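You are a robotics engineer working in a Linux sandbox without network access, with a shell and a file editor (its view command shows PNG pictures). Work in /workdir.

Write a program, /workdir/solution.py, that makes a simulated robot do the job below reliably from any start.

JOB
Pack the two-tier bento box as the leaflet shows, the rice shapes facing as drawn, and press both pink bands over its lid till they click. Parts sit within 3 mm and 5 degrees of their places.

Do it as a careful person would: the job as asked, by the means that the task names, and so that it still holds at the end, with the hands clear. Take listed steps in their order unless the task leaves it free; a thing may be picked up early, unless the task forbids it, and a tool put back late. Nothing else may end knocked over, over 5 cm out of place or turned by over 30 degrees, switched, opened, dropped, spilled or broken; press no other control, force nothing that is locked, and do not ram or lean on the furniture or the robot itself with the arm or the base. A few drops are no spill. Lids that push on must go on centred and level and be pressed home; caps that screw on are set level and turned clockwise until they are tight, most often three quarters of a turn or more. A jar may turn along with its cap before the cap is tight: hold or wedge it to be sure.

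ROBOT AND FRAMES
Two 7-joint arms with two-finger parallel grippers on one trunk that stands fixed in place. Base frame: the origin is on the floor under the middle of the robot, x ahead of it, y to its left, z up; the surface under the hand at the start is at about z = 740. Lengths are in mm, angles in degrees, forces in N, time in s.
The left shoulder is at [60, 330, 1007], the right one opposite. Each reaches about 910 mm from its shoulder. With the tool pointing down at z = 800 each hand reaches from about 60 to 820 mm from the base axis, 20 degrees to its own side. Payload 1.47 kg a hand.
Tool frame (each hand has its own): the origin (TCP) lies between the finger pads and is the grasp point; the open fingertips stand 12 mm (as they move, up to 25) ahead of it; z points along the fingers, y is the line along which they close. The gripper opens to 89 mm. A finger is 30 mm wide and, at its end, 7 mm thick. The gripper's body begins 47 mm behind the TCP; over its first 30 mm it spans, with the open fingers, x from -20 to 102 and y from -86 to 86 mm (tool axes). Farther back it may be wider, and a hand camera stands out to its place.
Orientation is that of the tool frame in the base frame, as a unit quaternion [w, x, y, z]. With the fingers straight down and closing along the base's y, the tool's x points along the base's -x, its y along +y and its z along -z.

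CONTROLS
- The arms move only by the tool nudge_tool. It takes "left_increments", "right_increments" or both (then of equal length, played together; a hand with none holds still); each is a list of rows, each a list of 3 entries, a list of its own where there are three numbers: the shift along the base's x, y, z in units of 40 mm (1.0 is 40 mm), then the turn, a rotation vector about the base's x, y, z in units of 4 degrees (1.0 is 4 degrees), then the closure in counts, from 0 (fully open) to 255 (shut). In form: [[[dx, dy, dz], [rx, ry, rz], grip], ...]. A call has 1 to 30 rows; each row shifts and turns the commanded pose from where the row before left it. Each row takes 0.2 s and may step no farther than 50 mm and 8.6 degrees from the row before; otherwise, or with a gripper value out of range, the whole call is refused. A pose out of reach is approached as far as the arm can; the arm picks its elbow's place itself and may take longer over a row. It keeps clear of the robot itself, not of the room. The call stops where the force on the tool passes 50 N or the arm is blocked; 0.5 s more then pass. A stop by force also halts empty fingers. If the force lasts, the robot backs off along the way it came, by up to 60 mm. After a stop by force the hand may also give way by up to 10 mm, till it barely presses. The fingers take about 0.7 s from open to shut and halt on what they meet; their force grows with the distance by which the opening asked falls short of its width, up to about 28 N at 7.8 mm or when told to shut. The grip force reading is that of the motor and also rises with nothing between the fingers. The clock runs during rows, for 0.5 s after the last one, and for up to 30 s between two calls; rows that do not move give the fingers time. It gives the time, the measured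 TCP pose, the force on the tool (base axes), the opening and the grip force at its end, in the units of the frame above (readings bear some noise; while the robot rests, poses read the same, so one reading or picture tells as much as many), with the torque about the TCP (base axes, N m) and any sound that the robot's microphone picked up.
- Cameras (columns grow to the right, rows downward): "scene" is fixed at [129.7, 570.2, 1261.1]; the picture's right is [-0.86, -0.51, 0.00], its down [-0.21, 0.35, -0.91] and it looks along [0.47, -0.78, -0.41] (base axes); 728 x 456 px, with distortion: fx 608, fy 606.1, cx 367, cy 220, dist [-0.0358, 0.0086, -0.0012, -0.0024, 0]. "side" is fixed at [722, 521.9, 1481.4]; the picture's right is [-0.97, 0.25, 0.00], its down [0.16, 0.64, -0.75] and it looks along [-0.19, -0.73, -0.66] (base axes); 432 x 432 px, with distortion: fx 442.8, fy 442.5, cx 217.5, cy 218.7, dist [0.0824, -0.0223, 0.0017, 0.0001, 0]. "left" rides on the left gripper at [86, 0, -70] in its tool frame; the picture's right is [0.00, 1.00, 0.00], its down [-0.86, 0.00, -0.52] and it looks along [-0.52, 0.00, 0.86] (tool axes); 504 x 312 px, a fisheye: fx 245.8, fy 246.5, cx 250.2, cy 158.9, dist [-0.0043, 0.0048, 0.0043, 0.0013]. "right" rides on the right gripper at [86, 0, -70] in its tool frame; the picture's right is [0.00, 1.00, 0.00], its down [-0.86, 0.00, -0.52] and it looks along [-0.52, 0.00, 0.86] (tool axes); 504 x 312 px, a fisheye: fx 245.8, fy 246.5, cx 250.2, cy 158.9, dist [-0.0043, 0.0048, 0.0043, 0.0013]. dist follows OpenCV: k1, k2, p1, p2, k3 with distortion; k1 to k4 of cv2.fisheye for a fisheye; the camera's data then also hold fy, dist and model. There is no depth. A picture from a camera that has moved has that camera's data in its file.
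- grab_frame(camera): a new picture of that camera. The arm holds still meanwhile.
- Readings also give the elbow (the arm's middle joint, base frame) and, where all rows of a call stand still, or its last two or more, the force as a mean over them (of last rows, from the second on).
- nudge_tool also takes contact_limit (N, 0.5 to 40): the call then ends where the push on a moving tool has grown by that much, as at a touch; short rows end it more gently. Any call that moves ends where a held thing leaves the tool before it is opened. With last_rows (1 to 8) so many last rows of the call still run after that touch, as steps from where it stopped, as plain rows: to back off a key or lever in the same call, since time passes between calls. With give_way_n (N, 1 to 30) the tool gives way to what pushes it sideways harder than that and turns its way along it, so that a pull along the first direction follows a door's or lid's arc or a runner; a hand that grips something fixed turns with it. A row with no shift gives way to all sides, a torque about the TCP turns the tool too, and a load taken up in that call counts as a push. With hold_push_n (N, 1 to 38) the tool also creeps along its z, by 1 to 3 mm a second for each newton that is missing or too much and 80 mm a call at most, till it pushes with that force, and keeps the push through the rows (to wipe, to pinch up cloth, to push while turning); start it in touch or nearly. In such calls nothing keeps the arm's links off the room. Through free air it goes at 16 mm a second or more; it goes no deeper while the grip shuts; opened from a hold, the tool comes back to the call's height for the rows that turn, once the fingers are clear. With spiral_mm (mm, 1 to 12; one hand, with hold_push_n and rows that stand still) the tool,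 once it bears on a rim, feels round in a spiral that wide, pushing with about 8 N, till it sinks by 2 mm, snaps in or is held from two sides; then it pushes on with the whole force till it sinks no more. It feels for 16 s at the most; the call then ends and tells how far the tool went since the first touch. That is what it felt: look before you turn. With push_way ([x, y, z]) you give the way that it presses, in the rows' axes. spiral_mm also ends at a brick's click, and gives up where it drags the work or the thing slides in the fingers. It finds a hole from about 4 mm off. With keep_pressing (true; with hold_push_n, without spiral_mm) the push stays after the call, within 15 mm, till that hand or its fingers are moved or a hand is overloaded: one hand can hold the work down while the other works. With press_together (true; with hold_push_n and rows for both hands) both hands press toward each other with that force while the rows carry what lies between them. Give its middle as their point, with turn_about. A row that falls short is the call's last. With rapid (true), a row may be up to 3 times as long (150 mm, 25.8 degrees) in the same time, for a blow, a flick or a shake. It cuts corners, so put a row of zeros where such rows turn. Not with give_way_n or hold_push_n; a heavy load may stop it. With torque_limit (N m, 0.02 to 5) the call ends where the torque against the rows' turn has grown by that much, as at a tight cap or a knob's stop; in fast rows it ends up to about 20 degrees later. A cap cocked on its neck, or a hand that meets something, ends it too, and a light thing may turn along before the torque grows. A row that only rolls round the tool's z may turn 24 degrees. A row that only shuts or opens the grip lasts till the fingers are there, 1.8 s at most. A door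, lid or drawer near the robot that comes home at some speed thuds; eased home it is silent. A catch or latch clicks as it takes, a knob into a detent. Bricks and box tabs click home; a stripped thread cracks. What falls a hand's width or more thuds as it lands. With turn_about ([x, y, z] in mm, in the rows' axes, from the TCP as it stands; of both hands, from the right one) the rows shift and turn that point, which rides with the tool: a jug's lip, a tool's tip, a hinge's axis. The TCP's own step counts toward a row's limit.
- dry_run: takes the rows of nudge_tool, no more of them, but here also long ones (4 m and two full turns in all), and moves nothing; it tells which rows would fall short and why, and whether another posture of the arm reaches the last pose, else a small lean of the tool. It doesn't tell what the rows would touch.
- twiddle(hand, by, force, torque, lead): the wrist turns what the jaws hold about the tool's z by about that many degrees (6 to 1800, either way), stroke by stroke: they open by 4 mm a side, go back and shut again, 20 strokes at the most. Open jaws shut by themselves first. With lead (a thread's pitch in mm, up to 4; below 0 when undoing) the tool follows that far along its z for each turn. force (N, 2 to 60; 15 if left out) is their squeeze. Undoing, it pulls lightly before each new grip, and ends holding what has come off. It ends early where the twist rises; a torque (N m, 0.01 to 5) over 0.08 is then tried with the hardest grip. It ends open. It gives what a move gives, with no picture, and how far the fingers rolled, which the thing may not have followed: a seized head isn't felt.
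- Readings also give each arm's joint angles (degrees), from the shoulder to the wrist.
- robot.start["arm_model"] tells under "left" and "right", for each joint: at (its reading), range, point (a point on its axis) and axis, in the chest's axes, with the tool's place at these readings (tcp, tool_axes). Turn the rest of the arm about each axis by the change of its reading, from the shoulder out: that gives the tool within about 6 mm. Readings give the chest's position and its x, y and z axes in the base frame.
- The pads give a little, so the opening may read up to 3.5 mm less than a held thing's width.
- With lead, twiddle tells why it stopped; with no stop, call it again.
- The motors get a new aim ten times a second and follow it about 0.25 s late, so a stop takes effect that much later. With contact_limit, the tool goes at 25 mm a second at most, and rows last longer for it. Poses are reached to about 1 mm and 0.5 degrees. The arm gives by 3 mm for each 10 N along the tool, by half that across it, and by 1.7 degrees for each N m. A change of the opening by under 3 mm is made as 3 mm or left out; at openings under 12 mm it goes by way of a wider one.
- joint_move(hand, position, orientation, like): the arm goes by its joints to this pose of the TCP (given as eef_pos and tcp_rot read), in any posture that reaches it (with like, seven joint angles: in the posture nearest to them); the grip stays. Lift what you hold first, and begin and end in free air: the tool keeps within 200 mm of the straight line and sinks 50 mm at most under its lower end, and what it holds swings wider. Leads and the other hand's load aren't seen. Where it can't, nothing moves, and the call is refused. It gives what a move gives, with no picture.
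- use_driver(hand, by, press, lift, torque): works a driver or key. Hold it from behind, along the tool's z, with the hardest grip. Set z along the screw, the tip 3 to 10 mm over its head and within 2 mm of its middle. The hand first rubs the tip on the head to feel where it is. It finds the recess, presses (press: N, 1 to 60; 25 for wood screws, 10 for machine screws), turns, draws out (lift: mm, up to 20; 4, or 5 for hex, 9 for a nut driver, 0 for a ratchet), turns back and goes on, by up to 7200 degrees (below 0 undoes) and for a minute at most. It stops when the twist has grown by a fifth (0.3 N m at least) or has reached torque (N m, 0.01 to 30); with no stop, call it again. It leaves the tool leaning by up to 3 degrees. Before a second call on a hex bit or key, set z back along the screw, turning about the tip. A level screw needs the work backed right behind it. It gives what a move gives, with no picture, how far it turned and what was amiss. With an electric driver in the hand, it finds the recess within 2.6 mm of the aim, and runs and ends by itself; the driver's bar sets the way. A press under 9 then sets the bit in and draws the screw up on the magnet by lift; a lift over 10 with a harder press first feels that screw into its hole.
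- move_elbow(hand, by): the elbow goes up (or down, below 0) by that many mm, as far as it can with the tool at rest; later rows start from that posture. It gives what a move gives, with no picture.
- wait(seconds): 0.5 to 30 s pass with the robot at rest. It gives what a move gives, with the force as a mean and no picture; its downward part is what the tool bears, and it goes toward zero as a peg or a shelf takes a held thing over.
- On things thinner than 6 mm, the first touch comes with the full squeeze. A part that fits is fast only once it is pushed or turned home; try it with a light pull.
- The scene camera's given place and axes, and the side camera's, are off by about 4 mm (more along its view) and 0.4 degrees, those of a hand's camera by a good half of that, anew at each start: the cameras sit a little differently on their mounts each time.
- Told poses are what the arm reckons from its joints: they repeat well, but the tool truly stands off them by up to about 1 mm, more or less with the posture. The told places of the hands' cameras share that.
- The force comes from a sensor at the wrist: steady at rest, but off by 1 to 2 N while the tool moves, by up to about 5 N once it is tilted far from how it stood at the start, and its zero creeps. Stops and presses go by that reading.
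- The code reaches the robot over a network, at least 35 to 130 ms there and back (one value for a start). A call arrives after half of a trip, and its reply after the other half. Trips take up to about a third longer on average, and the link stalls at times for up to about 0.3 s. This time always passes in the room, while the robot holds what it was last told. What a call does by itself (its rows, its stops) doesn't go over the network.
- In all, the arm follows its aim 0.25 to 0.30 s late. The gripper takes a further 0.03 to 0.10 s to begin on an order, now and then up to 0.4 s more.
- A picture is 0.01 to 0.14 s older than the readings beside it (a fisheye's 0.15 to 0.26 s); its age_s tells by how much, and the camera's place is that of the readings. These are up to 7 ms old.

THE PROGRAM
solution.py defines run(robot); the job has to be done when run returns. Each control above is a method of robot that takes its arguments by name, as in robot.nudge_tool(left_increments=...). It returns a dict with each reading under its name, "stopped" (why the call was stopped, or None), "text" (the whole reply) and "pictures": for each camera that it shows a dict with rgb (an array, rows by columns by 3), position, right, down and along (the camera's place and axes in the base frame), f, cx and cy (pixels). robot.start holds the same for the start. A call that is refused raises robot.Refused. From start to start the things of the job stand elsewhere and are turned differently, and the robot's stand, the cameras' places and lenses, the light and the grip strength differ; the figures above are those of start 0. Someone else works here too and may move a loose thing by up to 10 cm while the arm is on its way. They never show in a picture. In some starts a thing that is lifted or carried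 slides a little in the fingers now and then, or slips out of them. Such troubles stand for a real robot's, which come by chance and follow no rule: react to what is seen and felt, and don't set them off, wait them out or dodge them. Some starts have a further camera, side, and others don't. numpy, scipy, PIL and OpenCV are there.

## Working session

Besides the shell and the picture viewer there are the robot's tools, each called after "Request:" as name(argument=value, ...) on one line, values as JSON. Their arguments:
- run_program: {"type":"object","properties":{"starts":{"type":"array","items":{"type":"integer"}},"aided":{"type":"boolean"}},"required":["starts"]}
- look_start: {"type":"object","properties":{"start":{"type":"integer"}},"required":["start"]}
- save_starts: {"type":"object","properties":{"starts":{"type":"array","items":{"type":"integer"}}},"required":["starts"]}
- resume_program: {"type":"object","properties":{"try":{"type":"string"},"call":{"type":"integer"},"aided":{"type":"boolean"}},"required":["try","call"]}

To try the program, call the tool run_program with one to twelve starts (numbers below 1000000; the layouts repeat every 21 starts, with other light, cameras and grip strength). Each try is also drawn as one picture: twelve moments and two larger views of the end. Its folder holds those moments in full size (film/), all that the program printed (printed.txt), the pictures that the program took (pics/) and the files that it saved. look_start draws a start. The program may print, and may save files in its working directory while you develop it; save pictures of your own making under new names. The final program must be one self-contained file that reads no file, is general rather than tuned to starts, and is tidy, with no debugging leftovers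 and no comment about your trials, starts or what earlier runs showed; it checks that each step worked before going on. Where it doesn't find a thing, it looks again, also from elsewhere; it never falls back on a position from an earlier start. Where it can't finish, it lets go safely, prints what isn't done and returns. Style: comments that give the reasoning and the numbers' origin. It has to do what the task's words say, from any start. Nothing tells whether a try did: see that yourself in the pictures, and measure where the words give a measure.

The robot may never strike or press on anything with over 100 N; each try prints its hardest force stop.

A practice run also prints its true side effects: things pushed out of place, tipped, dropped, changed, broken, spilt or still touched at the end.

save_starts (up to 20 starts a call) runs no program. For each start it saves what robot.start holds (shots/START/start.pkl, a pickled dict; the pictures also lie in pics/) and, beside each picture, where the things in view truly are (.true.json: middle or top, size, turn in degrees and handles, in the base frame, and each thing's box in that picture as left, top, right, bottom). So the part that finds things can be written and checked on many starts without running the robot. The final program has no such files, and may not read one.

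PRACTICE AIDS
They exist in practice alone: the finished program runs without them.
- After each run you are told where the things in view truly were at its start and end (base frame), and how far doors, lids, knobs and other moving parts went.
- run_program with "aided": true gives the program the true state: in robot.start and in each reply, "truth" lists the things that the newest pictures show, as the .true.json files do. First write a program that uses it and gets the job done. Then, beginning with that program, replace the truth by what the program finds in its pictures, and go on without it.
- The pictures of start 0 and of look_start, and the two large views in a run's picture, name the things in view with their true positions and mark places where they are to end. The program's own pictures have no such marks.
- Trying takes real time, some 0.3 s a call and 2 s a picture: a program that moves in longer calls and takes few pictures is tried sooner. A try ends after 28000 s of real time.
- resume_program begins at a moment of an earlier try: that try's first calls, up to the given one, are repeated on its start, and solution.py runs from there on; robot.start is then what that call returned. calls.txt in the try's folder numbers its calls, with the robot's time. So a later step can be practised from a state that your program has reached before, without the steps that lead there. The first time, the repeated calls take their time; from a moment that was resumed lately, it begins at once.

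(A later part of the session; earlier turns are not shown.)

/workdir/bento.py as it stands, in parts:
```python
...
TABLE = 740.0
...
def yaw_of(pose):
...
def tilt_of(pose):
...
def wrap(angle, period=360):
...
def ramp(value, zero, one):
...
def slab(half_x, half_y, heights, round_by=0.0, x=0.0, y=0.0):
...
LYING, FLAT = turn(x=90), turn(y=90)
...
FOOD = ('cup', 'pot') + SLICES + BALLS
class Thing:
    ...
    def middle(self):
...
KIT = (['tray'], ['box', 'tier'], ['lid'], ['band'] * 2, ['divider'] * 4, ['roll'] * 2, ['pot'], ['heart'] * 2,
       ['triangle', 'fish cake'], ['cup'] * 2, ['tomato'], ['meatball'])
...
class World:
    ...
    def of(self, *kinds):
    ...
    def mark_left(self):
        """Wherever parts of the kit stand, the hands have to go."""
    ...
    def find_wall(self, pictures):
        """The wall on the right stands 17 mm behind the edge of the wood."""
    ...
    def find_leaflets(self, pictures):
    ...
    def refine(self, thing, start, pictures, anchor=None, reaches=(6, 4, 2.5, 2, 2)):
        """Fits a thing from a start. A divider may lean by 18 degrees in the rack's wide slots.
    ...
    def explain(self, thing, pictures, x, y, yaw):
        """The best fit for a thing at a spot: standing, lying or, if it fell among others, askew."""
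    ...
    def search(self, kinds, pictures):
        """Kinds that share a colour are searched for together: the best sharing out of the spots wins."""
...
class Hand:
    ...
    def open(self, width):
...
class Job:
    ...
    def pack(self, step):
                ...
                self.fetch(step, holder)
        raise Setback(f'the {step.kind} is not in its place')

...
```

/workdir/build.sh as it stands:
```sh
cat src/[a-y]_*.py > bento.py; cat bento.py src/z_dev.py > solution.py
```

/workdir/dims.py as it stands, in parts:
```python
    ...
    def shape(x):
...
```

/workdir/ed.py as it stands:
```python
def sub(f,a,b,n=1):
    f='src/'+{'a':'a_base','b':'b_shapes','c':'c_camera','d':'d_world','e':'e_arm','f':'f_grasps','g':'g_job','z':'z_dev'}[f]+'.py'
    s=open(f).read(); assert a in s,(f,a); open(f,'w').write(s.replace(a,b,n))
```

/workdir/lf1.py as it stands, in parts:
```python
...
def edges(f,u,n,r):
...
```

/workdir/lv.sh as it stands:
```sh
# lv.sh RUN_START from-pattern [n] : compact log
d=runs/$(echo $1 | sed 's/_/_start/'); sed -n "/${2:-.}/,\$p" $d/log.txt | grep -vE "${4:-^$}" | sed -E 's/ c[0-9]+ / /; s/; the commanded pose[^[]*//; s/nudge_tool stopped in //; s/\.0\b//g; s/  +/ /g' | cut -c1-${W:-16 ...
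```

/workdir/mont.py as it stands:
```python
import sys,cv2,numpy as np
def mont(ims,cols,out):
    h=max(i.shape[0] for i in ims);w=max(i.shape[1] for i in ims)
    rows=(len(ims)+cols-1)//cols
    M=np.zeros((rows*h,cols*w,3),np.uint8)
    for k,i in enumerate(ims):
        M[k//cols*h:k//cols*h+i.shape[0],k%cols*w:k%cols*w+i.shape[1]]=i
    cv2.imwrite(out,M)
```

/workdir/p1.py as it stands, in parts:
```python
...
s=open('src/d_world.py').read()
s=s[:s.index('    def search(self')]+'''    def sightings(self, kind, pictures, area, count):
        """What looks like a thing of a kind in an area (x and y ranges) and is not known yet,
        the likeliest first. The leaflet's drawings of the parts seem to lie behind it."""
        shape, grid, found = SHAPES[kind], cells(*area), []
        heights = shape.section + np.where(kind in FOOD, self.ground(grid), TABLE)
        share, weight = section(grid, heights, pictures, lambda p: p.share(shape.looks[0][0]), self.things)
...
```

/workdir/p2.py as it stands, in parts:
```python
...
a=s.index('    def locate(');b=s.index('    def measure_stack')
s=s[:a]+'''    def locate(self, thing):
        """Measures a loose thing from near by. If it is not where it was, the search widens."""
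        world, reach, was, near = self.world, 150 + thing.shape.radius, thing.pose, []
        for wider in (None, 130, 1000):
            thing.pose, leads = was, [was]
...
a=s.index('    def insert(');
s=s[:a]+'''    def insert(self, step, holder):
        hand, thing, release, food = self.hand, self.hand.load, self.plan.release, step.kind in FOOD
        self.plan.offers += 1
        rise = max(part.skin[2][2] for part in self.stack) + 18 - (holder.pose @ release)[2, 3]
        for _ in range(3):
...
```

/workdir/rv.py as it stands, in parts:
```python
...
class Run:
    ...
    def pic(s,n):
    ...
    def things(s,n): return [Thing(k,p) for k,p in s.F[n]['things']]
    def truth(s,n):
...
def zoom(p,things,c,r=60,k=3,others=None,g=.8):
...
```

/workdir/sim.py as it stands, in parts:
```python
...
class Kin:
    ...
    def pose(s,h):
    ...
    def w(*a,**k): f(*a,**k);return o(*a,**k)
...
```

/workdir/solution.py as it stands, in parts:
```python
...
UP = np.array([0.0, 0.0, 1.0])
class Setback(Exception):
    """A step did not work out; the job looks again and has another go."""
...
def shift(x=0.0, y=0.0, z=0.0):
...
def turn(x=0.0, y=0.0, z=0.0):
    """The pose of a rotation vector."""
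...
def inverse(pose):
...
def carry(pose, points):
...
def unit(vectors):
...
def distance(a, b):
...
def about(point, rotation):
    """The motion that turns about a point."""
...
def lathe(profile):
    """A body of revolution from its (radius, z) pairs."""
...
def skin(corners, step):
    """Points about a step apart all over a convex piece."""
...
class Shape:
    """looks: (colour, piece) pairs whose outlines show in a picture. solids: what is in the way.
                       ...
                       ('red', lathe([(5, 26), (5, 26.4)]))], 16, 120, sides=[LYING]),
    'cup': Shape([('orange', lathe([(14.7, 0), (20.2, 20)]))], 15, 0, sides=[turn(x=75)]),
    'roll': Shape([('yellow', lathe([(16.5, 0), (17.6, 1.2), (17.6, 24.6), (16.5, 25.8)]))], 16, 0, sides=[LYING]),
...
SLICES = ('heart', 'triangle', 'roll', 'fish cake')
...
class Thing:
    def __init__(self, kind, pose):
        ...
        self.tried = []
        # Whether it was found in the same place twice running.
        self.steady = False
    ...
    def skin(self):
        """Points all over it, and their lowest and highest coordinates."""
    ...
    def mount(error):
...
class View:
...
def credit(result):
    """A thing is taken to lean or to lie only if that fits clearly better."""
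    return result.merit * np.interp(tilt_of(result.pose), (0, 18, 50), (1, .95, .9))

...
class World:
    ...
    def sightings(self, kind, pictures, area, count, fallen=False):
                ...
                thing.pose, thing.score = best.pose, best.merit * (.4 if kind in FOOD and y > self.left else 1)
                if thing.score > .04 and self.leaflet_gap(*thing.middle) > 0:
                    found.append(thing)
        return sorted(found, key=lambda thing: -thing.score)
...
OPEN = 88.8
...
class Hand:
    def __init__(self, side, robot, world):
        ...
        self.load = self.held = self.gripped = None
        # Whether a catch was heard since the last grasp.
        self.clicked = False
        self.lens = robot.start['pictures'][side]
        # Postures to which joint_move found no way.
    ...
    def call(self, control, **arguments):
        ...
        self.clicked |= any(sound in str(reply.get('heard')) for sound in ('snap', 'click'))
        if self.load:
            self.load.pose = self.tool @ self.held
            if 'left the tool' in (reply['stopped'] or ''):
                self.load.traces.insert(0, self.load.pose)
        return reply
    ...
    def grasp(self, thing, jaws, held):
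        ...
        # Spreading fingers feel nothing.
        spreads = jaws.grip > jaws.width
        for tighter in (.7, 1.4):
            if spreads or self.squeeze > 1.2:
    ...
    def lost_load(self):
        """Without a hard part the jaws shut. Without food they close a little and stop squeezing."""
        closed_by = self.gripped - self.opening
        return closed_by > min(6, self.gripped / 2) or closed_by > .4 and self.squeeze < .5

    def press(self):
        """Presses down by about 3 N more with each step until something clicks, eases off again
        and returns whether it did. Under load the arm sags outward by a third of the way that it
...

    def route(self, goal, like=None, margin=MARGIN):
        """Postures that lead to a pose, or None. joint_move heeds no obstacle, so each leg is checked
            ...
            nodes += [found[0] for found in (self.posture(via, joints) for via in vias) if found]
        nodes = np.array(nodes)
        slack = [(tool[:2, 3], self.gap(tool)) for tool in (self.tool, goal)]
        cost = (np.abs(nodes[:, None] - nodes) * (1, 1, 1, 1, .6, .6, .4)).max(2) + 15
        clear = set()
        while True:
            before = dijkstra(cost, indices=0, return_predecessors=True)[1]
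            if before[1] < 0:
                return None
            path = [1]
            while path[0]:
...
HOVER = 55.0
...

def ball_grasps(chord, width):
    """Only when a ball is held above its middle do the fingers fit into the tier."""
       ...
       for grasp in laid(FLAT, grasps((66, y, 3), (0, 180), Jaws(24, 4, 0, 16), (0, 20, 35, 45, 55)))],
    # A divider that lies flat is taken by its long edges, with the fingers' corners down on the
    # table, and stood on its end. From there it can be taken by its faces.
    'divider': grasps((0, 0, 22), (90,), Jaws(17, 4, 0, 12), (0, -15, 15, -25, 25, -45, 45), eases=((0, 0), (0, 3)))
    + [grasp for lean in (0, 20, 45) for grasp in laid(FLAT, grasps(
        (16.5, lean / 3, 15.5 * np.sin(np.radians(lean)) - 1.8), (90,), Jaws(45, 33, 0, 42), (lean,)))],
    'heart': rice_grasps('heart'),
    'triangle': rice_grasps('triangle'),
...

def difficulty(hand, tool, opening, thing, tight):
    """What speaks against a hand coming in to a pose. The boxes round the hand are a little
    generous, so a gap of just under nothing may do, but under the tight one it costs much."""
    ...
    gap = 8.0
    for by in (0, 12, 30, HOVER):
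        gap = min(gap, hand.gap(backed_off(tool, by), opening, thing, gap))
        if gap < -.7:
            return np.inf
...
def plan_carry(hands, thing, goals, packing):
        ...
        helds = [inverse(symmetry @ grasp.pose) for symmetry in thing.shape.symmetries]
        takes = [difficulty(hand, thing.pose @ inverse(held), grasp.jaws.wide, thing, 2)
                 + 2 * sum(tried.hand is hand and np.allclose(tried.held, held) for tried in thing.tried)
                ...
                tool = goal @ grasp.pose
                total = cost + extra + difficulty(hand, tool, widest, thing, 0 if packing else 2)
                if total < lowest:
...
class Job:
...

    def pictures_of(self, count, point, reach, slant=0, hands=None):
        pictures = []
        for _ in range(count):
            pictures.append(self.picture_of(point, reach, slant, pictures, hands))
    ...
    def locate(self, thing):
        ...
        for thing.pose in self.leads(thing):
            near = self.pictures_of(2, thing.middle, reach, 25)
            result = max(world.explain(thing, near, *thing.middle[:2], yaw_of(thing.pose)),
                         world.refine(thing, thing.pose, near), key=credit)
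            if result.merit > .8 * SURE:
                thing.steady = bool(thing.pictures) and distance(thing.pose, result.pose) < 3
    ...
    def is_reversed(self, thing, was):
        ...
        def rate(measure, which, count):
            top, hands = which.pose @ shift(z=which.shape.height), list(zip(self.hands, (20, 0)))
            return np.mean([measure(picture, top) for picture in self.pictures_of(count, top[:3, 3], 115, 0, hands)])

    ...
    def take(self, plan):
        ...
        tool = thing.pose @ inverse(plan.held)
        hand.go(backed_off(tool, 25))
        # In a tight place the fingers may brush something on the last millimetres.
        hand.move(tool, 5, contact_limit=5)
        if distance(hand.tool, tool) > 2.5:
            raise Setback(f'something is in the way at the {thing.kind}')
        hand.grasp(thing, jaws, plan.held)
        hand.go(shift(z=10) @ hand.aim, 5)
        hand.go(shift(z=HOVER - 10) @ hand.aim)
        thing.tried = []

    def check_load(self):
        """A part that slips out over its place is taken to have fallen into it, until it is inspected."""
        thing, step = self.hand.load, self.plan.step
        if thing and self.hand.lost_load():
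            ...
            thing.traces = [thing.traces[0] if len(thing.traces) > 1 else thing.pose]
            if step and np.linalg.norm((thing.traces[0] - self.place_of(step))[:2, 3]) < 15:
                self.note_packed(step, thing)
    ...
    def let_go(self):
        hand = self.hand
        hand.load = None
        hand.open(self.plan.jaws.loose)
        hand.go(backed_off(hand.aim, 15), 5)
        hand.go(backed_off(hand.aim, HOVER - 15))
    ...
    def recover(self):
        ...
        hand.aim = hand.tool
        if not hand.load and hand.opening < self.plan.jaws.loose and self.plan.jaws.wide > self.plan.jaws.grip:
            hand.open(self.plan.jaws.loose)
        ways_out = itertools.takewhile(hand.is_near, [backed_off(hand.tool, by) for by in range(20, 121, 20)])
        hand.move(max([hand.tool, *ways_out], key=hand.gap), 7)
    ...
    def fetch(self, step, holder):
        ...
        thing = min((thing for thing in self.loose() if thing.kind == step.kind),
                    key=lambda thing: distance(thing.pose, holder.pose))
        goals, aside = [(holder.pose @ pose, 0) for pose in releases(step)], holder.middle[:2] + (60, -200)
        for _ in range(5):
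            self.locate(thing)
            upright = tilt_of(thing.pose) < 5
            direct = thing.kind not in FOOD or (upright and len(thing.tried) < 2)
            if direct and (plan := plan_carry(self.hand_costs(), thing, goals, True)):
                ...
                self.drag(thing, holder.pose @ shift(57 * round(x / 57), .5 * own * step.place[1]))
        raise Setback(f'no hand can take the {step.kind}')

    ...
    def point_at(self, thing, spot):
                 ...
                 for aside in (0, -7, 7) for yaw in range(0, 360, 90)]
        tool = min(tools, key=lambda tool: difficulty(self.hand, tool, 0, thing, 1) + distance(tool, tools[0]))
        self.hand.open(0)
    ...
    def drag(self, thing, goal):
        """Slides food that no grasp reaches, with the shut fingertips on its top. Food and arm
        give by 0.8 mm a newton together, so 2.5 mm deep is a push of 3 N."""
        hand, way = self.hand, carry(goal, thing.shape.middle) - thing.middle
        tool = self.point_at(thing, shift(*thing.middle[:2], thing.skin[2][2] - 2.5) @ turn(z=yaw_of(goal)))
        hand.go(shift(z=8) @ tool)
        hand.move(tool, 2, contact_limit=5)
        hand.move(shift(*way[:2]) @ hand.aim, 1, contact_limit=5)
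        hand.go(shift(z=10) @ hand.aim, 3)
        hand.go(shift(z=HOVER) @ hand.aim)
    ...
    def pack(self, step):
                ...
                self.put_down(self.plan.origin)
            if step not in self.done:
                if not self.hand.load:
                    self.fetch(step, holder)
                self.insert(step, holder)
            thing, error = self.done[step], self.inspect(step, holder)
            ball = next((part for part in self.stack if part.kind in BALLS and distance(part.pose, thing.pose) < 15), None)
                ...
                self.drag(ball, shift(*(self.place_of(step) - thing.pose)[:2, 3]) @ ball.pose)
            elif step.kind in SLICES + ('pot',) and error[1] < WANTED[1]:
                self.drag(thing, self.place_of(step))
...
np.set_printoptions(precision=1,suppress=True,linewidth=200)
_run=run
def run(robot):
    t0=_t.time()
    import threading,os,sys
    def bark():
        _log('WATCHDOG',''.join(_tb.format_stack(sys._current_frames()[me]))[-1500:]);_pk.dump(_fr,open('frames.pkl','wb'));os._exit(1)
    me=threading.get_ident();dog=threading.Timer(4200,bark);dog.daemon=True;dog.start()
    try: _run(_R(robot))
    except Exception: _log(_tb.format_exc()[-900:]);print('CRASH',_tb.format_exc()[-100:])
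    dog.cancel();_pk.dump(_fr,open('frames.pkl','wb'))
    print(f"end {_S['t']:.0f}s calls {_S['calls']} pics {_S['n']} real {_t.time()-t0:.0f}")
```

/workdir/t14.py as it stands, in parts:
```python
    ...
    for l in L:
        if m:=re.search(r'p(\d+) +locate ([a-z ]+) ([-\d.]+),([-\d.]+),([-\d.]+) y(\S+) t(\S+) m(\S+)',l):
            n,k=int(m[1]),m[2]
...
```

```bash
cd /workdir
W=175 sh lv.sh 038_31 "^5[5-9].s" 26 "== |stack|grip"; grep -B3 -A2 "^246s" runs/038_start31/log.txt | cut -c1-150|head -7;  grep -h "left the tool\[" runs/03[678]_*/log.txt | wc -l
```

```text
552s p68 locate cup 762.7,-430.3,740 y-0 t0 m0.58 | true [763, -429, 759] y80 t0 err [-0.3 -1.3 -9. ]
552s p68 take right 758.1,-422.5,781.7 y120 t49 [14. 21.5 24. 14. ]
561s p69 hover 762.4,-429.7,740.5 y-0 t0 m0.37 e0.62 w0.46 | true [763, -429, 759] y80 t0 err [-0.6 -0.7 -8.5]
581s p70 load 23.5 0 | true [358, 41, 865] y-37 t1 err [-3.3 -0.8 -7. ]
581s p70 SETBACK the cup has slipped out m0.56 e0.71 w0.69
720s p98 SETBACK the cup is not to be seen m0.00 e0.02 w0.02
749s p103 locate cup 363.9,39.2,789 y-0 t0 m0.43 | true [365, 40, 799] y-142 t0 err [-1.1 -0.8 -0. ]
749s p103 ASIDE cup
749s p103 take right 363.9,39.2,824 y-90 t0 [52. 39. 37.5 47. ]
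787s p104 .. row 6 (right hand): touch [([364.8, 40.8, 830.3], [0.1, 0.2, 1])]
787s p104 SETBACK something is in the way at the cup m0.23 e0.47 w0.31
797s p106 locate cup 356.8,27.7,797 y135.4 t69.9 m0.39 | true [365, 40, 799] y-142 t0 err [-2.3 -4.9 1.5]
797s p106 ASIDE cup
797s p106 ROOM cup
797s p106 DRAG cup
851s p108 locate cup 322.5,33.3,789 y135.4 t0 m0.44 | true [323, 33, 799] y-166 t0 err [-0.5 0.3 -0. ]
851s p108 take right 331.5,33.3,830.7 y0.4 t49 [14. 21.5 24. 14. ]
861s p109 .. row 6 (right hand): touch [([331, 33.3, 835.8], [0.1, 0.1, -0.1])]
861s p109 SETBACK something is in the way at the cup m0.44 e0.75 w0.62
872s p111 locate cup 321.8,33.2,789 y135.4 t0 m0.30 | true [323, 33, 799] y-166 t0 err [-1.2 0.2 -0. ]
872s p111 ASIDE cup
872s p111 ROOM cup
872s p111 DRAG cup
921s p113 locate cup 328.3,40,788.1 y135.4 t8.1 m0.48 | true [329, 39, 799] y-169 t0 err [ 0.1 -0.2 -1. ]
921s p113 ASIDE cup
921s p113 ROOM cup
230s c160 p30   load 39.7 3.7 | true [344.0, -30.0, 816.0] y-90.0 t0 err [-1.4 -0.  -0.1] dy-0.2
236s c163 p30   release 341.3,41.7,745.2 y-90.2 t0.2 [ 0.   0.2 -0.5] 3.4
245s c171 p31   stack  342.0,-15.3,740.0 y-90.3 t0.0 m0.38 e0.58 w0.53 | true [343.0, -16.0, 762.0] y-90.0 t0 err [-1.   0.7  0.5] dy-0.3
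246s c172 p31    .. joint_move stopped (right hand): the arm was blocked; the commanded pose is now the measured one  [([343.7, -14.5, 824.4], [0.0, 0
246s c172 p31  SETBACK the right arm stopped on its way (stopped (right hand): the  m0.54 e0.74 w0.67
247s c173 p31    .. wait stopped (right hand): the arm was blocked; the commanded pose is now the measured one  []
248s c174 p31 == heart (-57, 0, 4)
0
```

```bash
cd /workdir && cat > p12.py <<'EOF'
from ed import sub
# merit
sub('c','''    """edges: the share of the outline that lies on an edge. contrast: how much more of the
    thing's colour shows just inside the outline than just outside. weakest: edges, for the sides
    that fit worst; a box that was moved lengthwise still has its long sides on edges."""

    def __init__(self, pose, edges=0.0, weakest=0.0, contrast=0.0, outlined=0.0):
        self.pose, self.edges, self.weakest, self.outlined = pose, edges, weakest, outlined
        self.merit = max(contrast, 0) * edges ** .5
''','''    """edges: the share of the outline that lies on an edge of the thing's colour. weakest: the
    same for the sides that fit worst; a box that was moved lengthwise still has its long sides on
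    edges. contrast: how much more of the colour shows just inside the outline than just outside.
    outlined: the share on any sharp edge, which stays under 0.3 by chance and still tells where
    glare washes the colour out. strain: how far the pictures disagree, in units of their errors."""

    def __init__(self, pose, edges=0.0, weakest=0.0, contrast=0.0, outlined=0.0, strain=0.0):
        self.pose, self.edges, self.weakest, self.outlined = pose, edges, weakest, outlined
        self.merit = max(contrast * edges ** .5, .6 * (outlined - .28), 0) / (1 + strain ** 2 / 10)
''')
sub('c','''    return Fit(pose, (apt * on_edge).mean(), weakest, *np.sum([contrast, on_edge], 1) / (len(rows) + 10))''',
'''    strain = np.linalg.norm(moved[6:] / np.repeat(slack, 3)) / len(pictures) ** .5
    return Fit(pose, (apt * on_edge).mean(), weakest, *np.sum([contrast, on_edge], 1) / (len(rows) + 10), strain)''')
sub('c','''            share = ramp(np.abs(wrap(self.hue - hue)), 1.3 * spread, .7 * spread)
''','''            if colour == 'tomato':
                # Near to overexposure it turns orange.
                glow = 10 * ramp(self.bright, 170, 230)
                hue, spread = hue - glow, spread + glow
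            share = ramp(np.abs(wrap(self.hue - hue)), 1.3 * spread, .7 * spread)
''')
sub('g',"seen = here.edges > .14 and (","seen = max(here.edges, here.merit) > .14 and (")
sub('d',"[(0, 0), (6, 0), (-6, 0), (0, 6), (0, -6)]","[(0, 0), (12, 0), (-12, 0), (0, 12), (0, -12)]")
sub('b',"slab(85, 32, (8, 20))","slab(85, 32, (8, 17))")
sub('b',"28, 180, sides=[FLAT, LYING]),","28, 180, sides=[FLAT]),")
EOF
python p12.py; sh build.sh; cat > t15.py <<'EOF'
# survey on the pictures of earlier runs
from rv import *
import time
from multiprocessing import Pool
def one(d):
    R=Run(d[5:].replace('start',''));W=World();P=[R.pic(n) for n in range(1,13)];W.find_wall(P);W.find_leaflets(P);out=[]
    for kinds in KIT:
        f=W.search(kinds,P);W.things+=f;W.mark_left()
        if len(f)<len(kinds): out.append('MISSING '+kinds[0])
    T={}
    for n in range(1,13):
        for t in R.truth(n): T[t.kind,tuple(t.t['centre'])]=t
    for t in T.values():
        e=min([np.linalg.norm(o.middle-t.middle) for o in W.of(t.kind)]+[999])
        if e>(10 if t.kind=='divider' else 5): out.append(f'{t.kind} off {e:.0f}')
    return d[5:]+' '+' '.join(out)+' low: '+' '.join(f'{t.kind[:5]}{t.score:.2f}' for t in sorted(W.things[1:],key=lambda t:t.score)[:3])+' '+' '.join(f'{t.kind} t{tilt_of(t.pose):.0f}' for t in W.things if tilt_of(t.pose)>3)
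D={d.split('start')[1]:d for a in sys.argv[1:] for d in glob.glob(f'runs/{a}*')}
with Pool(2) as p: print('\n'.join(p.map(one,sorted(D.values()),1)))
EOF
time OMP_NUM_THREADS=1 timeout 570 python t15.py 037 038
```

```text
037_start24  low: lid0.18 tray0.25 meatb0.29 heart t24
037_start25  low: lid0.27 tray0.29 divid0.37 heart t18
037_start26  low: lid0.27 tray0.31 divid0.40 roll t31 heart t19
037_start27  low: tray0.34 divid0.37 divid0.39 
037_start28  low: lid0.34 tray0.38 divid0.38 heart t20 heart t19
037_start29  low: tray0.31 lid0.33 divid0.33 heart t17 cup t20
037_start30  low: pot0.30 lid0.32 meatb0.33 divider t18 pot t82
038_start16  low: lid0.34 tray0.35 divid0.36 heart t20
038_start19  low: trian0.27 meatb0.30 cup0.35 
038_start22  low: lid0.29 divid0.37 tray0.38 roll t23 fish cake t23
038_start31  low: tray0.28 meatb0.35 divid0.40 
038_start32  low: lid0.37 divid0.39 tray0.39 fish cake t21
038_start34  low: lid0.28 fish 0.30 meatb0.33 
038_start35  low: lid0.24 divid0.28 divid0.29 divider t18 heart t18 cup t26
038_start9  low: lid0.27 pot0.29 meatb0.31 pot t82
real	2m23.611s
user	4m27.883s
sys	0m1.363s
```

```bash
cd /workdir && cat > t16.py <<'EOF'
# replays all first locates; prints those whose height or place is wrong
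from rv import *
import re
from multiprocessing import Pool
def one(d):
    R=Run(d[5:].replace('start',''));out=[];c=0
    for l in open(d+'/log.txt'):
        if 'slipped' in l or 'not in its' in l: break
        if m:=re.search(r'p(\d+) +locate ([a-z ]+) ([-\d.]+),([-\d.]+),([-\d.]+) y(\S+) t(\S+) m(\S+)',l):
            n,k=int(m[1]),m[2];W=World();W.things=R.things(n);W.floor=TABLE;P=[R.pic(n-1),R.pic(n)];xyz=np.array(m.group(3,4,5),float)
            if k not in FOOD: continue
            t=min(W.of(k),key=lambda t:np.linalg.norm(t.pose[:3,3]-xyz));c+=1
            r=max(W.explain(t,P,*t.middle[:2],yaw_of(t.pose)),W.refine(t,t.pose,P),key=credit)
            if np.linalg.norm(r.pose[:3,3]-xyz)>2.5 or abs(tilt_of(r.pose)-float(m[7]))>4 or r.merit<.22: out.append(f"p{n} {k} {xyz} t{m[7]} m{m[8]} -> {r.pose[:3,3]} t{tilt_of(r.pose):.0f} m{r.merit:.2f}")
    return f"{d[5:]} {c} "+'; '.join(out)
with Pool(2) as p: print('\n'.join(p.map(one,sorted(d for a in sys.argv[1:] for d in glob.glob(f'runs/{a}*')),1)))
EOF
time OMP_NUM_THREADS=1 timeout 570 python t16.py 037 038; grep -h locate runs/03[78]*/log.txt | grep -v "divider\|box" | awk -F'err' '{split($2,a,/[][ ]+/); if (a[4]>3||a[4]<-3) print}' | grep -v "31\b.*xx" | cut -c1-130 | head -8
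```

```text
037_start22 3 
037_start24 14 
037_start25 11 
037_start26 16 
037_start27 19 p45 triangle [340.2 -38.6 744. ] t0.0 m0.23 -> [340.2 -38.6 744. ] t0 m0.22
037_start28 15 
037_start29 17 
037_start30 4 
038_start16 5 
038_start19 19 p64 cup [ 374.4 -104.7  754.3] t75.0 m0.17 -> [ 374.4 -104.7  754.3] t75 m0.16; p67 cup [358.4 -99.5 740. ] t0.0 m0.25 -> [358.4 -99.5 740. ] t0 m0.21; p81 cup [281.1 157.2 789. ] t0.0 m0.18 -> [281.1 157.2 789. ] t0 m0.16; p88 cup [270.1 156.3 803.3] t75.0 m0.20 -> [280.1 156.9 789. ] t0 m0.26
038_start22 0 
038_start31 5 p68 cup [ 762.7 -430.3  740. ] t0.0 m0.58 -> [ 762.4 -428.4  749. ] t0 m0.47
038_start32 6 
038_start34 7 
038_start35 10 p72 cup [ 380.8 -234.5  740. ] t0.0 m0.17 -> [ 380.9 -234.5  740. ] t0 m0.16
038_start9 0 
559s c403 p72  locate cup 650.2,-251.9,740.3 y-0.0 t14.5 m0.44 | true [650.0, -247.0, 755.0] y16.0 t21 err [-0.5 -2.5 -5.1]
565s c425 p69  locate cup 396.6,-121.7,754.3 y-14.4 t75.0 m0.26 | true [394.0, -132.0, 750.0] y8.0 t0 err [-0.6  1.2  6.9]
473s c350 p61  locate cup 418.1,-178.6,754.3 y-104.7 t75.0 m0.28 | true [408.0, -178.0, 750.0] y111.0 t0 err [0.5 1.  6.9]
664s c479 p79  locate cup 283.5,147.5,803.3 y-155.4 t75.0 m0.24 | true [280.0, 157.0, 799.0] y-70.0 t0 err [-0.3 -0.6  6.9]
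746s c529 p88  locate cup 270.1,156.3,803.3 y91.2 t75.0 m0.20 | true [280.0, 157.0, 799.0] y-66.0 t0 err [-0.3 -0.4  6.9]
552s c402 p68  locate cup 762.7,-430.3,740.0 y-0.0 t0.0 m0.58 | true [763.0, -429.0, 759.0] y80.0 t0 err [-0.3 -1.3 -9. ]
1064s c799 p166  locate meatball 378.0,39.1,739.2 y0.0 t0.4 m0.01 | true [320.0, -300.0, 971.0] y110.0 t103 err [  58.1  339.  -21
1119s c814 p168  locate meatball 372.7,39.9,739.2 y0.0 t0.4 m0.01 | true [320.0, -300.0, 971.0] y110.0 t103 err [  52.7  339.8 -21
real	0m33.974s
user	1m4.132s
sys	0m0.152s
```

```bash
cd /workdir && cat > a1.py <<'EOF'
from rv import *
ims=[]
for r,ns in (('038_19',(60,61,63,64,78,79)),('038_35',(71,72))):
  R=Run(r)
  for n in ns:
    p=R.pic(n);t=min((t for t in R.truth(n) if t.kind=='cup'),key=lambda t:np.linalg.norm(p.pixels(t.middle)-(250,115)))
    c=p.pixels(t.middle);a=zoom(p,[t],c,42,1.6,g=1);sh=p.share('orange');p.rgb=np.dstack([sh*255]*3);ims.append(np.vstack([a,zoom(p,[],c,42,1.6,g=1)]))
mont(ims,8,'v/a.png')
EOF
rm v/a.png; OMP_NUM_THREADS=1 python a1.py;  W=150 sh lv.sh 038_19 "== cup" 30 "stack|grip|hover|load"
```

```text
463s p59 == cup (-57, 21.5, 10)
473s p61 locate cup 418.1,-178.6,754.3 y-104.7 t75 m0.28 | true [408, -178, 750] y111 t0 err [0.5 1. 6.9]
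473s p61 ASIDE cup
473s p61 take right 388.6,-175,775.7 y-12.7 t42.2 [52. 39. 37.5 47. ]
492s p62 weak 37.5 37.3 0.1
507s p62 .. row 8 (right hand): touch [([350.3, -88.7, 782.4], [-0.1, -1.2, -0.4])]
507s p62 release 359.6,-98.1,748.6 y45.2 t0.3 [-0.1 -1.2 -0.4] 3.5
517s p64 locate cup 374.4,-104.7,754.3 y-131.9 t75 m0.17 | true [366, -98, 757] y-124 t82 err [ 1.1 -0.4 -0.1]
517s p64 ASIDE cup
517s p64 take right 355.9,-89,774.2 y138.7 t24 [52. 39. 37.5 47. ]
547s p65 weak 37.5 37.6 0.3
558s p65 release 359.9,-97.9,744.8 y180 t15.2 [ 0.1 -1.3 1.7] 2
569s p67 locate cup 358.4,-99.5,740 y180 t0 m0.25 | true [359, -100, 750] y-136 t0 err [-0.6 0.5 -0. ]
569s p67 take right 359.1,-102,783.1 y-75 t36 [14. 21.5 24. 14. ]
594s p69 release 323.6,158.5,789.9 y-104.7 t0.1 [ 0.1 -1.8 -0.5] 0
600s p70 RESULT cup [1. 0.] 0.4,-1,-0 y-0 t0 m0.65 e0.68 w0.59 true [ 1. -1.5] y-152 t0 z789
600s p70 == cup (-57, -21.5, 10)
611s p72 locate cup 469,-292.4,740 y0 t0 m0.41 | true [469, -293, 750] y66 t0 err [ 0. 0.6 -0. ]
611s p72 take right 462.6,-286,781.7 y135 t49 [14. 21.5 24. 14. ]
643s p74 release 279.1,157.7,790.2 y-134.9 t0.1 [ 0.2 -1.8 -0.4] 0.1
658s p77 RESULT cup [2.4 0. ] 1.8,-1.6,0 y-0 t0 m0.54 e0.59 w0.55 true [ 2. -1.6] y-160 t0 z789
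664s p79 locate cup 283.5,147.5,803.3 y-155.4 t75 m0.24 | true [280, 157, 799] y-70 t0 err [-0.3 -0.6 6.9]
664s p79 ASIDE cup
664s p79 ROOM cup
664s p79 DRAG cup
705s p81 locate cup 281.1,157.2,789 y-155.4 t0 m0.18 | true [280, 157, 799] y-70 t0 err [ 1.1 0.2 -0. ]
705s p81 take right 290.1,156.4,830.7 y-5.4 t49 [14. 21.5 24. 14. ]
725s p83 release 278.9,157.8,790.2 y-149.6 t0.1 [ 0.2 -1.7 -0.4] 0.1
740s p86 RESULT cup [2.4 0. ] 2.3,-0.8,0 y0 t0 m0.59 e0.63 w0.57 true [ 1.9 -0.3] y-156 t0 z789
746s p88 locate cup 270.1,156.3,803.3 y91.2 t75 m0.20 | true [280, 157, 799] y-66 t0 err [-0.3 -0.4 6.9]
```

View /workdir/v/a.png

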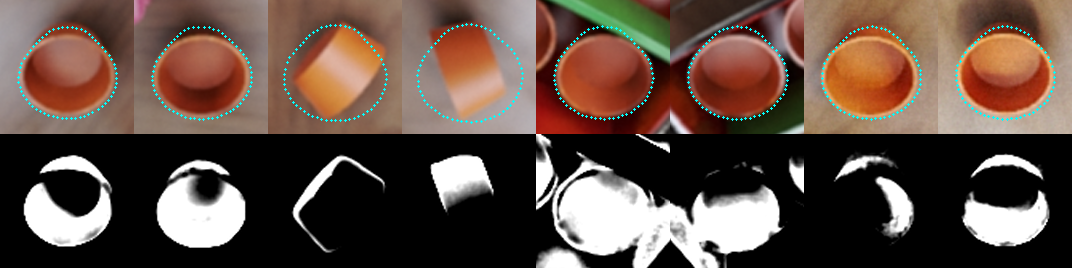

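```bash
cd /workdir && cat > p13.py <<'EOF'
from ed import sub
sub('c','''            if colour == 'tomato':
                # Near to overexposure it turns orange.
                glow = 10 * ramp(self.bright, 170, 230)
''','''            if colour in ('tomato', 'orange'):
                # Where they are brightly lit, these turn toward yellow.
                glow = 10 * ramp(self.bright, 140, 200)
''')
EOF
python p13.py; sh build.sh; cat > a1.py <<'EOF'
from rv import *
import bento,re
for d in sorted(glob.glob('runs/03[678]_*')):
  R=Run(d[5:].replace('start',''))
  for l in open(d+'/log.txt'):
   if m:=re.search(r'p(\d+) +locate cup .*true \[(.*?)\] y\S+ t(\d+)',l):
    n=int(m[1]);c=np.array(m[2].split(','),float)
    if n>112 and '31' in d: continue
    W=World();W.things=R.things(n);W.floor=TABLE;P=[R.pic(n-1),R.pic(n)];t=min(W.of('cup'),key=lambda t:np.linalg.norm(t.middle-c))
    L=[];o=W.refine;W.refine=lambda *a,**k:(L.append(o(*a,**k)),L[-1])[1];W.explain(t,P,*c[:2],0)
    u,y=[max((r for r in L if (tilt_of(r.pose)>50)==s),key=lambda r:r.merit) for s in(0,1)]
    if y.merit>.72*u.merit or u.merit<.25: print(d[5:],n,'t',m[3],'z',c[2],*[f"m{r.merit:.2f} e{r.edges:.2f} o{r.outlined:.2f} |" for r in(u,y)])
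EOF
OMP_NUM_THREADS=1 python a1.py
```

```text
038_start19 61 t 0 z 750.0 m0.13 e0.25 o0.29 | m0.28 e0.37 o0.42 |
038_start19 64 t 82 z 757.0 m0.15 e0.23 o0.26 | m0.25 e0.35 o0.41 |
038_start19 67 t 0 z 750.0 m0.25 e0.37 o0.44 | m0.24 e0.29 o0.32 |
038_start19 79 t 0 z 799.0 m0.26 e0.41 o0.73 | m0.25 e0.38 o0.47 |
038_start19 81 t 0 z 799.0 m0.24 e0.44 o0.56 | m0.20 e0.38 o0.50 |
038_start19 88 t 0 z 799.0 m0.26 e0.41 o0.73 | m0.21 e0.31 o0.42 |
038_start19 90 t 0 z 799.0 m0.22 e0.41 o0.53 | m0.22 e0.37 o0.48 |
038_start31 106 t 0 z 799.0 m0.00 e0.00 o0.00 | m0.26 e0.35 o0.37 |
038_start32 60 t 0 z 759.0 m0.35 e0.49 o0.56 | m0.27 e0.36 o0.41 |
038_start35 72 t 0 z 750.0 m0.26 e0.33 o0.41 | m0.25 e0.34 o0.42 |
```

```bash
cd /workdir && sed -i 's/^import bento,re/import bento,re\nSHAPES["cup"].looks=[("orange",lathe([(float(sys.argv[1]),0),(float(sys.argv[2]),float(sys.argv[3]))]))];A=[]/; s/^    if y.merit>.72/    A.append((u.merit,u.outlined,np.linalg.norm(u.pose[:2,3]-c[:2])))\n    if y.merit>.8/' a1.py && echo 'print(sys.argv[1:],np.percentile(A,(10,50),axis=0).round(2).tolist())' >> a1.py; export OMP_NUM_THREADS=1; (python a1.py 14.7 19.5 20 > /tmp/o1 &); python a1.py 14.2 19.6 19.3; sleep 5; cat /tmp/o1;  (python a1.py 14.7 20.2 20 |tail -1 > /tmp/o1 &); python a1.py 14.2 19.1 19.5; sleep 5; cat /tmp/o1
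```

```text
038_start19 64 t 82 z 757.0 m0.14 e0.24 o0.27 | m0.24 e0.38 o0.45 |
038_start19 79 t 0 z 799.0 m0.24 e0.39 o0.69 | m0.21 e0.34 o0.43 |
038_start19 81 t 0 z 799.0 m0.23 e0.48 o0.65 | m0.19 e0.34 o0.46 |
038_start19 88 t 0 z 799.0 m0.24 e0.40 o0.68 | m0.19 e0.30 o0.39 |
038_start19 90 t 0 z 799.0 m0.22 e0.43 o0.60 | m0.20 e0.30 o0.39 |
['14.2', '19.6', '19.3'] [[0.34, 0.57, 0.34], [0.49, 0.63, 0.87]]
038_start19 64 t 82 z 757.0 m0.15 e0.23 o0.28 | m0.25 e0.37 o0.41 |
038_start19 79 t 0 z 799.0 m0.24 e0.40 o0.68 | m0.24 e0.37 o0.48 |
038_start19 81 t 0 z 799.0 m0.22 e0.46 o0.62 | m0.20 e0.38 o0.51 |
038_start19 88 t 0 z 799.0 m0.24 e0.40 o0.67 | m0.20 e0.28 o0.40 |
038_start19 90 t 0 z 799.0 m0.22 e0.41 o0.57 | m0.22 e0.35 o0.46 |
['14.7', '19.5', '20'] [[0.35, 0.6, 0.28], [0.55, 0.7, 0.75]]
037_start22 74 t 0 z 750.0 m0.31 e0.43 o0.49 | m0.28 e0.35 o0.41 |
037_start22 79 t 0 z 750.0 m0.22 e0.39 o0.55 | m0.23 e0.37 o0.50 |
037_start26 73 t 0 z 750.0 m0.27 e0.40 o0.44 | m0.22 e0.35 o0.45 |
037_start28 71 t 0 z 750.0 m0.32 e0.44 o0.47 | m0.30 e0.44 o0.49 |
038_start19 64 t 82 z 757.0 m0.14 e0.24 o0.26 | m0.24 e0.38 o0.43 |
038_start19 79 t 0 z 799.0 m0.19 e0.38 o0.56 | m0.19 e0.31 o0.41 |
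038_start19 81 t 0 z 799.0 m0.21 e0.44 o0.61 | m0.18 e0.32 o0.44 |
038_start19 88 t 0 z 799.0 m0.19 e0.38 o0.56 | m0.20 e0.30 o0.40 |
038_start19 90 t 0 z 799.0 m0.19 e0.38 o0.56 | m0.21 e0.31 o0.40 |
['14.2', '19.1', '19.5'] [[0.22, 0.45, 0.38], [0.45, 0.56, 1.06]]
['14.7', '20.2', '20'] [[0.25, 0.53, 0.22], [0.49, 0.66, 0.9]]
```

```bash
cd /workdir && cat > p14.py <<'EOF'
from ed import sub
sub('b',"""    'cup': Shape([('orange', lathe([(14.7, 0), (20.2, 20)]))], 15, 0, sides=[turn(x=75)]),""",
"""    # Against the table, the cup's pale rim hardly shows.
    'cup': Shape([('orange', lathe([(14.7, 0), (19.6, 20)]))], 15, 0, [lathe([(14.7, 0), (20.2, 20)])], [turn(x=75)]),""")
sub('d',"return result.merit * np.interp(","return (result.merit * result.outlined) ** .5 * np.interp(")
sub('d',"""                if thing.score > .04 and self.leaflet_gap(*thing.middle) > 0:
""","""                taken = any(np.linalg.norm(other.middle - thing.middle) < 16 and other.kind not in ('tray', 'rack')
                            and .75 < other.shape.radius / shape.radius < 1.33 for other in self.things)
                if thing.score > .04 and self.leaflet_gap(*thing.middle) > 0 and not taken:
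""")
# more views of what is not plainly standing
sub('g','''            near = self.pictures_of(2, thing.middle, reach, 25)
            result = max(world.explain(thing, near, *thing.middle[:2], yaw_of(thing.pose)),
                         world.refine(thing, thing.pose, near), key=credit)
''','''            near = []
            # What does not plainly stand is also looked at from lower down.
            for slant in (25, 42):
                near = self.pictures_of(2, thing.middle, reach, slant, near)
                result = max(world.explain(thing, near, *thing.middle[:2], yaw_of(thing.pose)),
                             world.refine(thing, thing.pose, near), key=credit)
                if result.merit < .5 * SURE or result.merit > 1.5 * SURE and tilt_of(result.pose) < 50:
                    break
''')
sub('g','''    def pictures_of(self, count, point, reach, slant=0, hands=None):
        pictures = []
''','''    def pictures_of(self, count, point, reach, slant=0, earlier=(), hands=None):
        """The earlier pictures and so many new ones."""
        pictures = list(earlier)
''')
sub('g',"self.pictures_of(count, top[:3, 3], 115, 0, hands)","self.pictures_of(count, top[:3, 3], 115, hands=hands)")
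# release
sub('e','''        """Without a hard part the jaws shut. Without food they close a little and stop squeezing."""
        closed_by = self.gripped - self.opening
        return closed_by''','''        """Without a hard part the jaws shut. Without food they close a little and stop squeezing.
        Spreading fingers tell nothing, so there the robot's own notice has to do."""
        if self.spreads:
            return len(self.load.traces) > 1
        closed_by = self.gripped - self.opening
        return closed_by''')
sub('e','''        spreads = jaws.grip > jaws.width
''','''        spreads = self.spreads = jaws.grip > jaws.width
''')
sub('e','''        # Whether a catch was heard since the last grasp.
        self.clicked = False
''','''        # Whether it is held from within, and whether a catch was heard since it was gripped.
        self.spreads = self.clicked = False
''')
sub('e','''    def press(self):''','''    def release(self, width):
        """The gripper may leave out a change of under 3 mm, and would then keep its hold."""
        self.load = None
        self.shut(width)
        if abs(self.opening - self.gripped) < 1.2:
            self.shut(self.opening + 3.3)

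    def press(self):''')
sub('g','''        hand.load = None
        hand.open(self.plan.jaws.loose)
        hand.go(backed_off(hand.aim, 15), 5)''','''        hand.release(self.plan.jaws.loose)
        hand.go(backed_off(hand.aim, 15), 5)''')
sub('g','''        if not hand.load and hand.opening < self.plan.jaws.loose and self.plan.jaws.wide > self.plan.jaws.grip:
            hand.open(self.plan.jaws.loose)
''','''        if (not hand.load or hand.lost_load()) and abs(hand.opening - self.plan.jaws.width) < 8:
            hand.open(self.plan.jaws.loose)
''')
sub('g','''        """A part that slips out over its place is taken to have fallen into it, until it is inspected."""''',
'''        """A part that slips out over its place is taken to have fallen into it, until it is inspected.
        A slice is not, since it may have turned over."""''')
sub('g',"            if step and np.linalg.norm(","            if step and thing.kind not in SLICES and np.linalg.norm(")
# closing sweep
sub('f','''def difficulty(hand, tool, opening, thing, tight):
    """What speaks against a hand coming in to a pose. The boxes''','''def difficulty(hand, tool, opening, closed, thing, tight):
    """What speaks against a hand coming in to a pose and closing there. The boxes''')
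sub('f','''    for by in (0, 12, 30, HOVER):
        gap = min(gap, hand.gap(backed_off(tool, by), opening, thing, gap))
''','''    for by, width in (0, opening), (0, closed), (12, opening), (30, opening), (HOVER, opening):
        gap = min(gap, hand.gap(backed_off(tool, by), width, thing, gap))
''')
sub('f',"grasp.jaws.wide, thing, 2)","*grasp.jaws[:2], thing, 2)")
sub('f',"difficulty(hand, tool, widest, thing,","difficulty(hand, tool, widest, grasp.jaws.width, thing,")
sub('g',"difficulty(self.hand, tool, 0, thing, 1)","difficulty(self.hand, tool, 0, 0, thing, 1)")
# flat divider
sub('f','''    # A divider that lies flat is taken by its long edges, with the fingers' corners down on the
    # table, and stood on its end. From there it can be taken by its faces.
''','''    # A divider that lies flat is taken by its ends, with the fingers' corners down on the table,
    # and stood up by leaning the hand over. Taken by its long edges, it can only be laid elsewhere.
''')
sub('f','''    + [grasp for lean in (0, 20, 45) for grasp in laid(FLAT, grasps(
        (16.5, lean / 3, 15.5 * np.sin(np.radians(lean)) - 1.8), (90,), Jaws(45, 33, 0, 42), (lean,)))],
''','''    + flat_grasps(0, Jaws(OPEN, 87, 0, OPEN), (35, 45, 55)) + flat_grasps(90, Jaws(45, 33, 0, 42), (0, 20, 45)),
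''')
sub('f','''def ball_grasps(''','''def flat_grasps(way, jaws, leans):
    """Grasps of a divider that lies flat, with the fingers' lower corners beside its middle."""
    corners = [carry(turn(z=way) @ turn(y=lean), np.array([15.5, 0, 0])) for lean in leans]
    return [grasp for lean, corner in zip(leans, corners)
            for grasp in laid(FLAT, grasps((16.5, 0, -2) - corner, (way,), jaws, (lean,)))]


def ball_grasps(''')
sub('g','''        hand.go(backed_off(tool, 25))
        # In a tight''','''        hand.go(backed_off(tool, 25))
        if 0 < jaws.wide - jaws.width < 3:
            # With so little to spare, one finger comes down first, 3 mm outside, and pushes the
            # thing on by 2 mm. All the play is then left for the other finger.
            rocked = about(carry(tool, np.array([0, jaws.wide / 2, 12])), turn(*5 * np.cross(UP, tool[:3, 1]))) @ tool
            pushed = shift(*-3 * tool[:2, 1])
            hand.go(inverse(pushed) @ shift(z=10) @ rocked)
            hand.move(inverse(pushed) @ rocked, 3, contact_limit=4)
            hand.move(pushed @ rocked, 2, contact_limit=6)
            thing.pose, tool = pushed @ thing.pose, pushed @ tool
        # In a tight''')
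# low routes
sub('e','''        nodes = np.array(nodes)
        slack =''','''        if self.load:
            nodes += self.detours(*nodes[:2])
        nodes = np.array(nodes)
        slack =''')
sub('e','''.max(2) + 15
        clear = set()
''','''.max(2) + 15
        if self.load:
            # What falls from high up turns over or rolls far, so a load goes round things rather than over.
            heights = forward(self.side, nodes)[0][:, 2, 3]
            cost += np.maximum(heights - heights[:2].max(), 0)
        clear = set()
''')
sub('e','''    def route(self, goal''','''    def detours(self, start, end):
        """Postures to both sides of the straight way between two, at their height and a little over it."""
        between = np.linspace(start, end, 5)
        tools, found = forward(self.side, between)[0], []
        line = np.linspace(tools[0, :3, 3], tools[-1, :3, 3], 5)
        line[:, 2], across = line[:, 2].max(), unit(np.cross(line[-1] - line[0], UP))
        for i, (aside, up) in itertools.product((1, 3), ((0, 25), (0, 70), (-90, 5), (90, 5), (-180, 5), (180, 5))):
            via = shift(*line[i] + aside * across + up * UP - tools[i, :3, 3]) @ tools[i]
            found.append(self.gap(via) >= MARGIN and self.posture(via, between[i]))
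        return [posture[0] for posture in found if posture]

    def route(self, goal''')
# fetch
sub('b','''        # Whether it was found in the same''','''        # How often no hand could take it.
        self.passed_over = 0
        # Whether it was found in the same''')
sub('g','''key=lambda thing: distance(thing.pose, holder.pose))
        goals, aside''','''key=lambda thing: (thing.passed_over, not thing.fallen, distance(thing.pose, holder.pose)))
        goals, aside''')
sub('g','''            upright = tilt_of(thing.pose) < 5
''','''            upright, off = tilt_of(thing.pose) < 5, inverse(self.place_of(step)) @ thing.pose
            # What has fallen near to its place only has to be slid there.
            if (upright and thing.kind in FOOD and (np.abs(off[:3, 3]) < (15, 50, 3)).all()
                    and abs(wrap(yaw_of(off), thing.shape.repeat or 1)) < WANTED[1] - 1):
                self.note_packed(step, thing)
                thing.pose = thing.pose @ off
                return None
''')
sub('g','''        raise Setback(f'no hand can take the {step.kind}')''','''        thing.passed_over += 1
        raise Setback(f'no hand can take the {step.kind}')''')
sub('g','''            if step not in self.done:
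                if not self.hand.load:
                    self.fetch(step, holder)
                self.insert(step, holder)
''','''            if step not in self.done and not self.hand.load:
                self.fetch(step, holder)
            if step not in self.done:
                self.insert(step, holder)
''')
sub('g',"elif step.kind in SLICES + ('pot',) and error[1]","elif step.kind in FOOD and error[1]")
sub('g','''        """Slides food that no grasp reaches, with the shut fingertips on its top. Food and arm
        give by 0.8 mm a newton together, so 2.5 mm deep is a push of 3 N."""
        hand, way = self.hand, carry(goal, thing.shape.middle) - thing.middle
        tool = self.point_at(thing, shift(*thing.middle[:2], thing.skin[2][2] - 2.5) @ turn(z=yaw_of(goal)))
        hand.go(shift(z=8) @ tool)
        hand.move(tool, 2, contact_limit=5)
        hand.move(shift(*way[:2]) @ hand.aim, 1, contact_limit=5)
''','''        """Slides food with the shut fingertips on its top. Food and arm give by 0.8 mm a newton
        together, so 2.5 mm deep is a push of 3 N. Into a cup the fingertips fit with 1.5 mm of play."""
        hand, way = self.hand, (carry(goal, thing.shape.middle) - thing.middle) * (1, 1, 0)
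        depth, play = (4.5, 1.5) if thing.kind == 'cup' and tilt_of(thing.pose) < 50 else (2.5, 0)
        tool = self.point_at(thing, shift(*thing.middle[:2], thing.skin[2][2] - depth) @ turn(z=yaw_of(goal)))
        hand.go(shift(z=8) @ tool)
        hand.move(tool, 2, contact_limit=5)
        hand.move(shift(*way + play * unit(way)) @ hand.aim, 1, contact_limit=5)
''')
# dev: drills
sub('z','''_run=run
''','''_run=run
DRILL=None
def _drop(j,lean,h):
    H=j.hand;t=H.load;x,y,_=j.world.clear_places(t,(450,-200),np.eye(4))[0]
    j.plan.step=None
    for yaw in range(0,360,45):
        g=shift(x,y,TABLE+h)@turn(z=yaw)@turn(*lean)@inverse(H.held)
        if H.route(g): H.travel(g);break
    t.traces.insert(0,t.pose);w=j.plan.jaws;H.open(w.wide);H.shut(w.grip);_log(' FORCED',t.kind)
    try: j.recover()
    except Setback: pass
def _drill(robot):
    j=Job(robot);j.persist(j.survey);j.persist(j.bring_box);box=j.stack[0];rng=np.random.default_rng(int(abs(j.hands[0].mount[0,3])*1e3))
    for what in DRILL:
        kind=what.rstrip('!');s=next(s for s in STEPS if s.kind==kind);s=s._replace(holder='box',place=(*s.place[:2],s.place[2]+{'box':0,'tier':39,'lid':84}[s.holder]));_log('==',what)
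        try:
            if what[-1]=='!':
                t=j.world.of(kind)[0];t.fallen=True;j.is_reversed=lambda *a:j.__dict__.pop('is_reversed') and True
            else:
                j.persist(j.fetch,s,box);_drop(j,(0,25) if kind in('divider','band') else 50*unit(rng.normal(size=2)),25 if kind=='divider' else 60)
            def get():
                if j.hand.load and not j.plan.step: j.put_down(j.plan.goal)
                if not j.hand.load: j.fetch(s,box)
            j.persist(get);t=j.plan.thing;j.persist(lambda:j.hand.load and j.put_down(j.plan.origin));t.fallen=False;t.passed_over=9
            j.picture_of(t.middle,200);_log(' DRILL',kind,_ts(t))
        except Setback: _log(' DRILL FAILED',kind)
    j.persist(j.finish)
''')
sub('z',"try: _run(_R(robot))","try: (_drill if DRILL else _run)(_R(robot))")
EOF
python p14.py; sh build.sh; sed -i 's/FORCED|/FORCED|DRILL|/' sm.py; sed -n '60,90p' sim.py
```

```text
def one(st):
    OUT.clear();R,j=make(st);t0=time.time()
    try:
        j.persist(j.bring_box)
        for s in STEPS: j.persist(j.pack,s)
        j.hand.park()
    except Setback as e: OUT.append('FAIL')
    o=[x for x in OUT if x[0] in'*[RF'];o=[x for i,x in enumerate(o) if i==0 or x!=o[i-1]]
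    print(st,f'{R.t:.0f}s real{time.time()-t0:.0f} box',j.world.of('box')[0].pose[:2,3],' '.join(o),R.notes,flush=True)
if __name__=='__main__':
    from multiprocessing import Pool
    with Pool(2) as p: p.map(one,[int(a) for a in sys.argv[1:]] or range(21),1)
```

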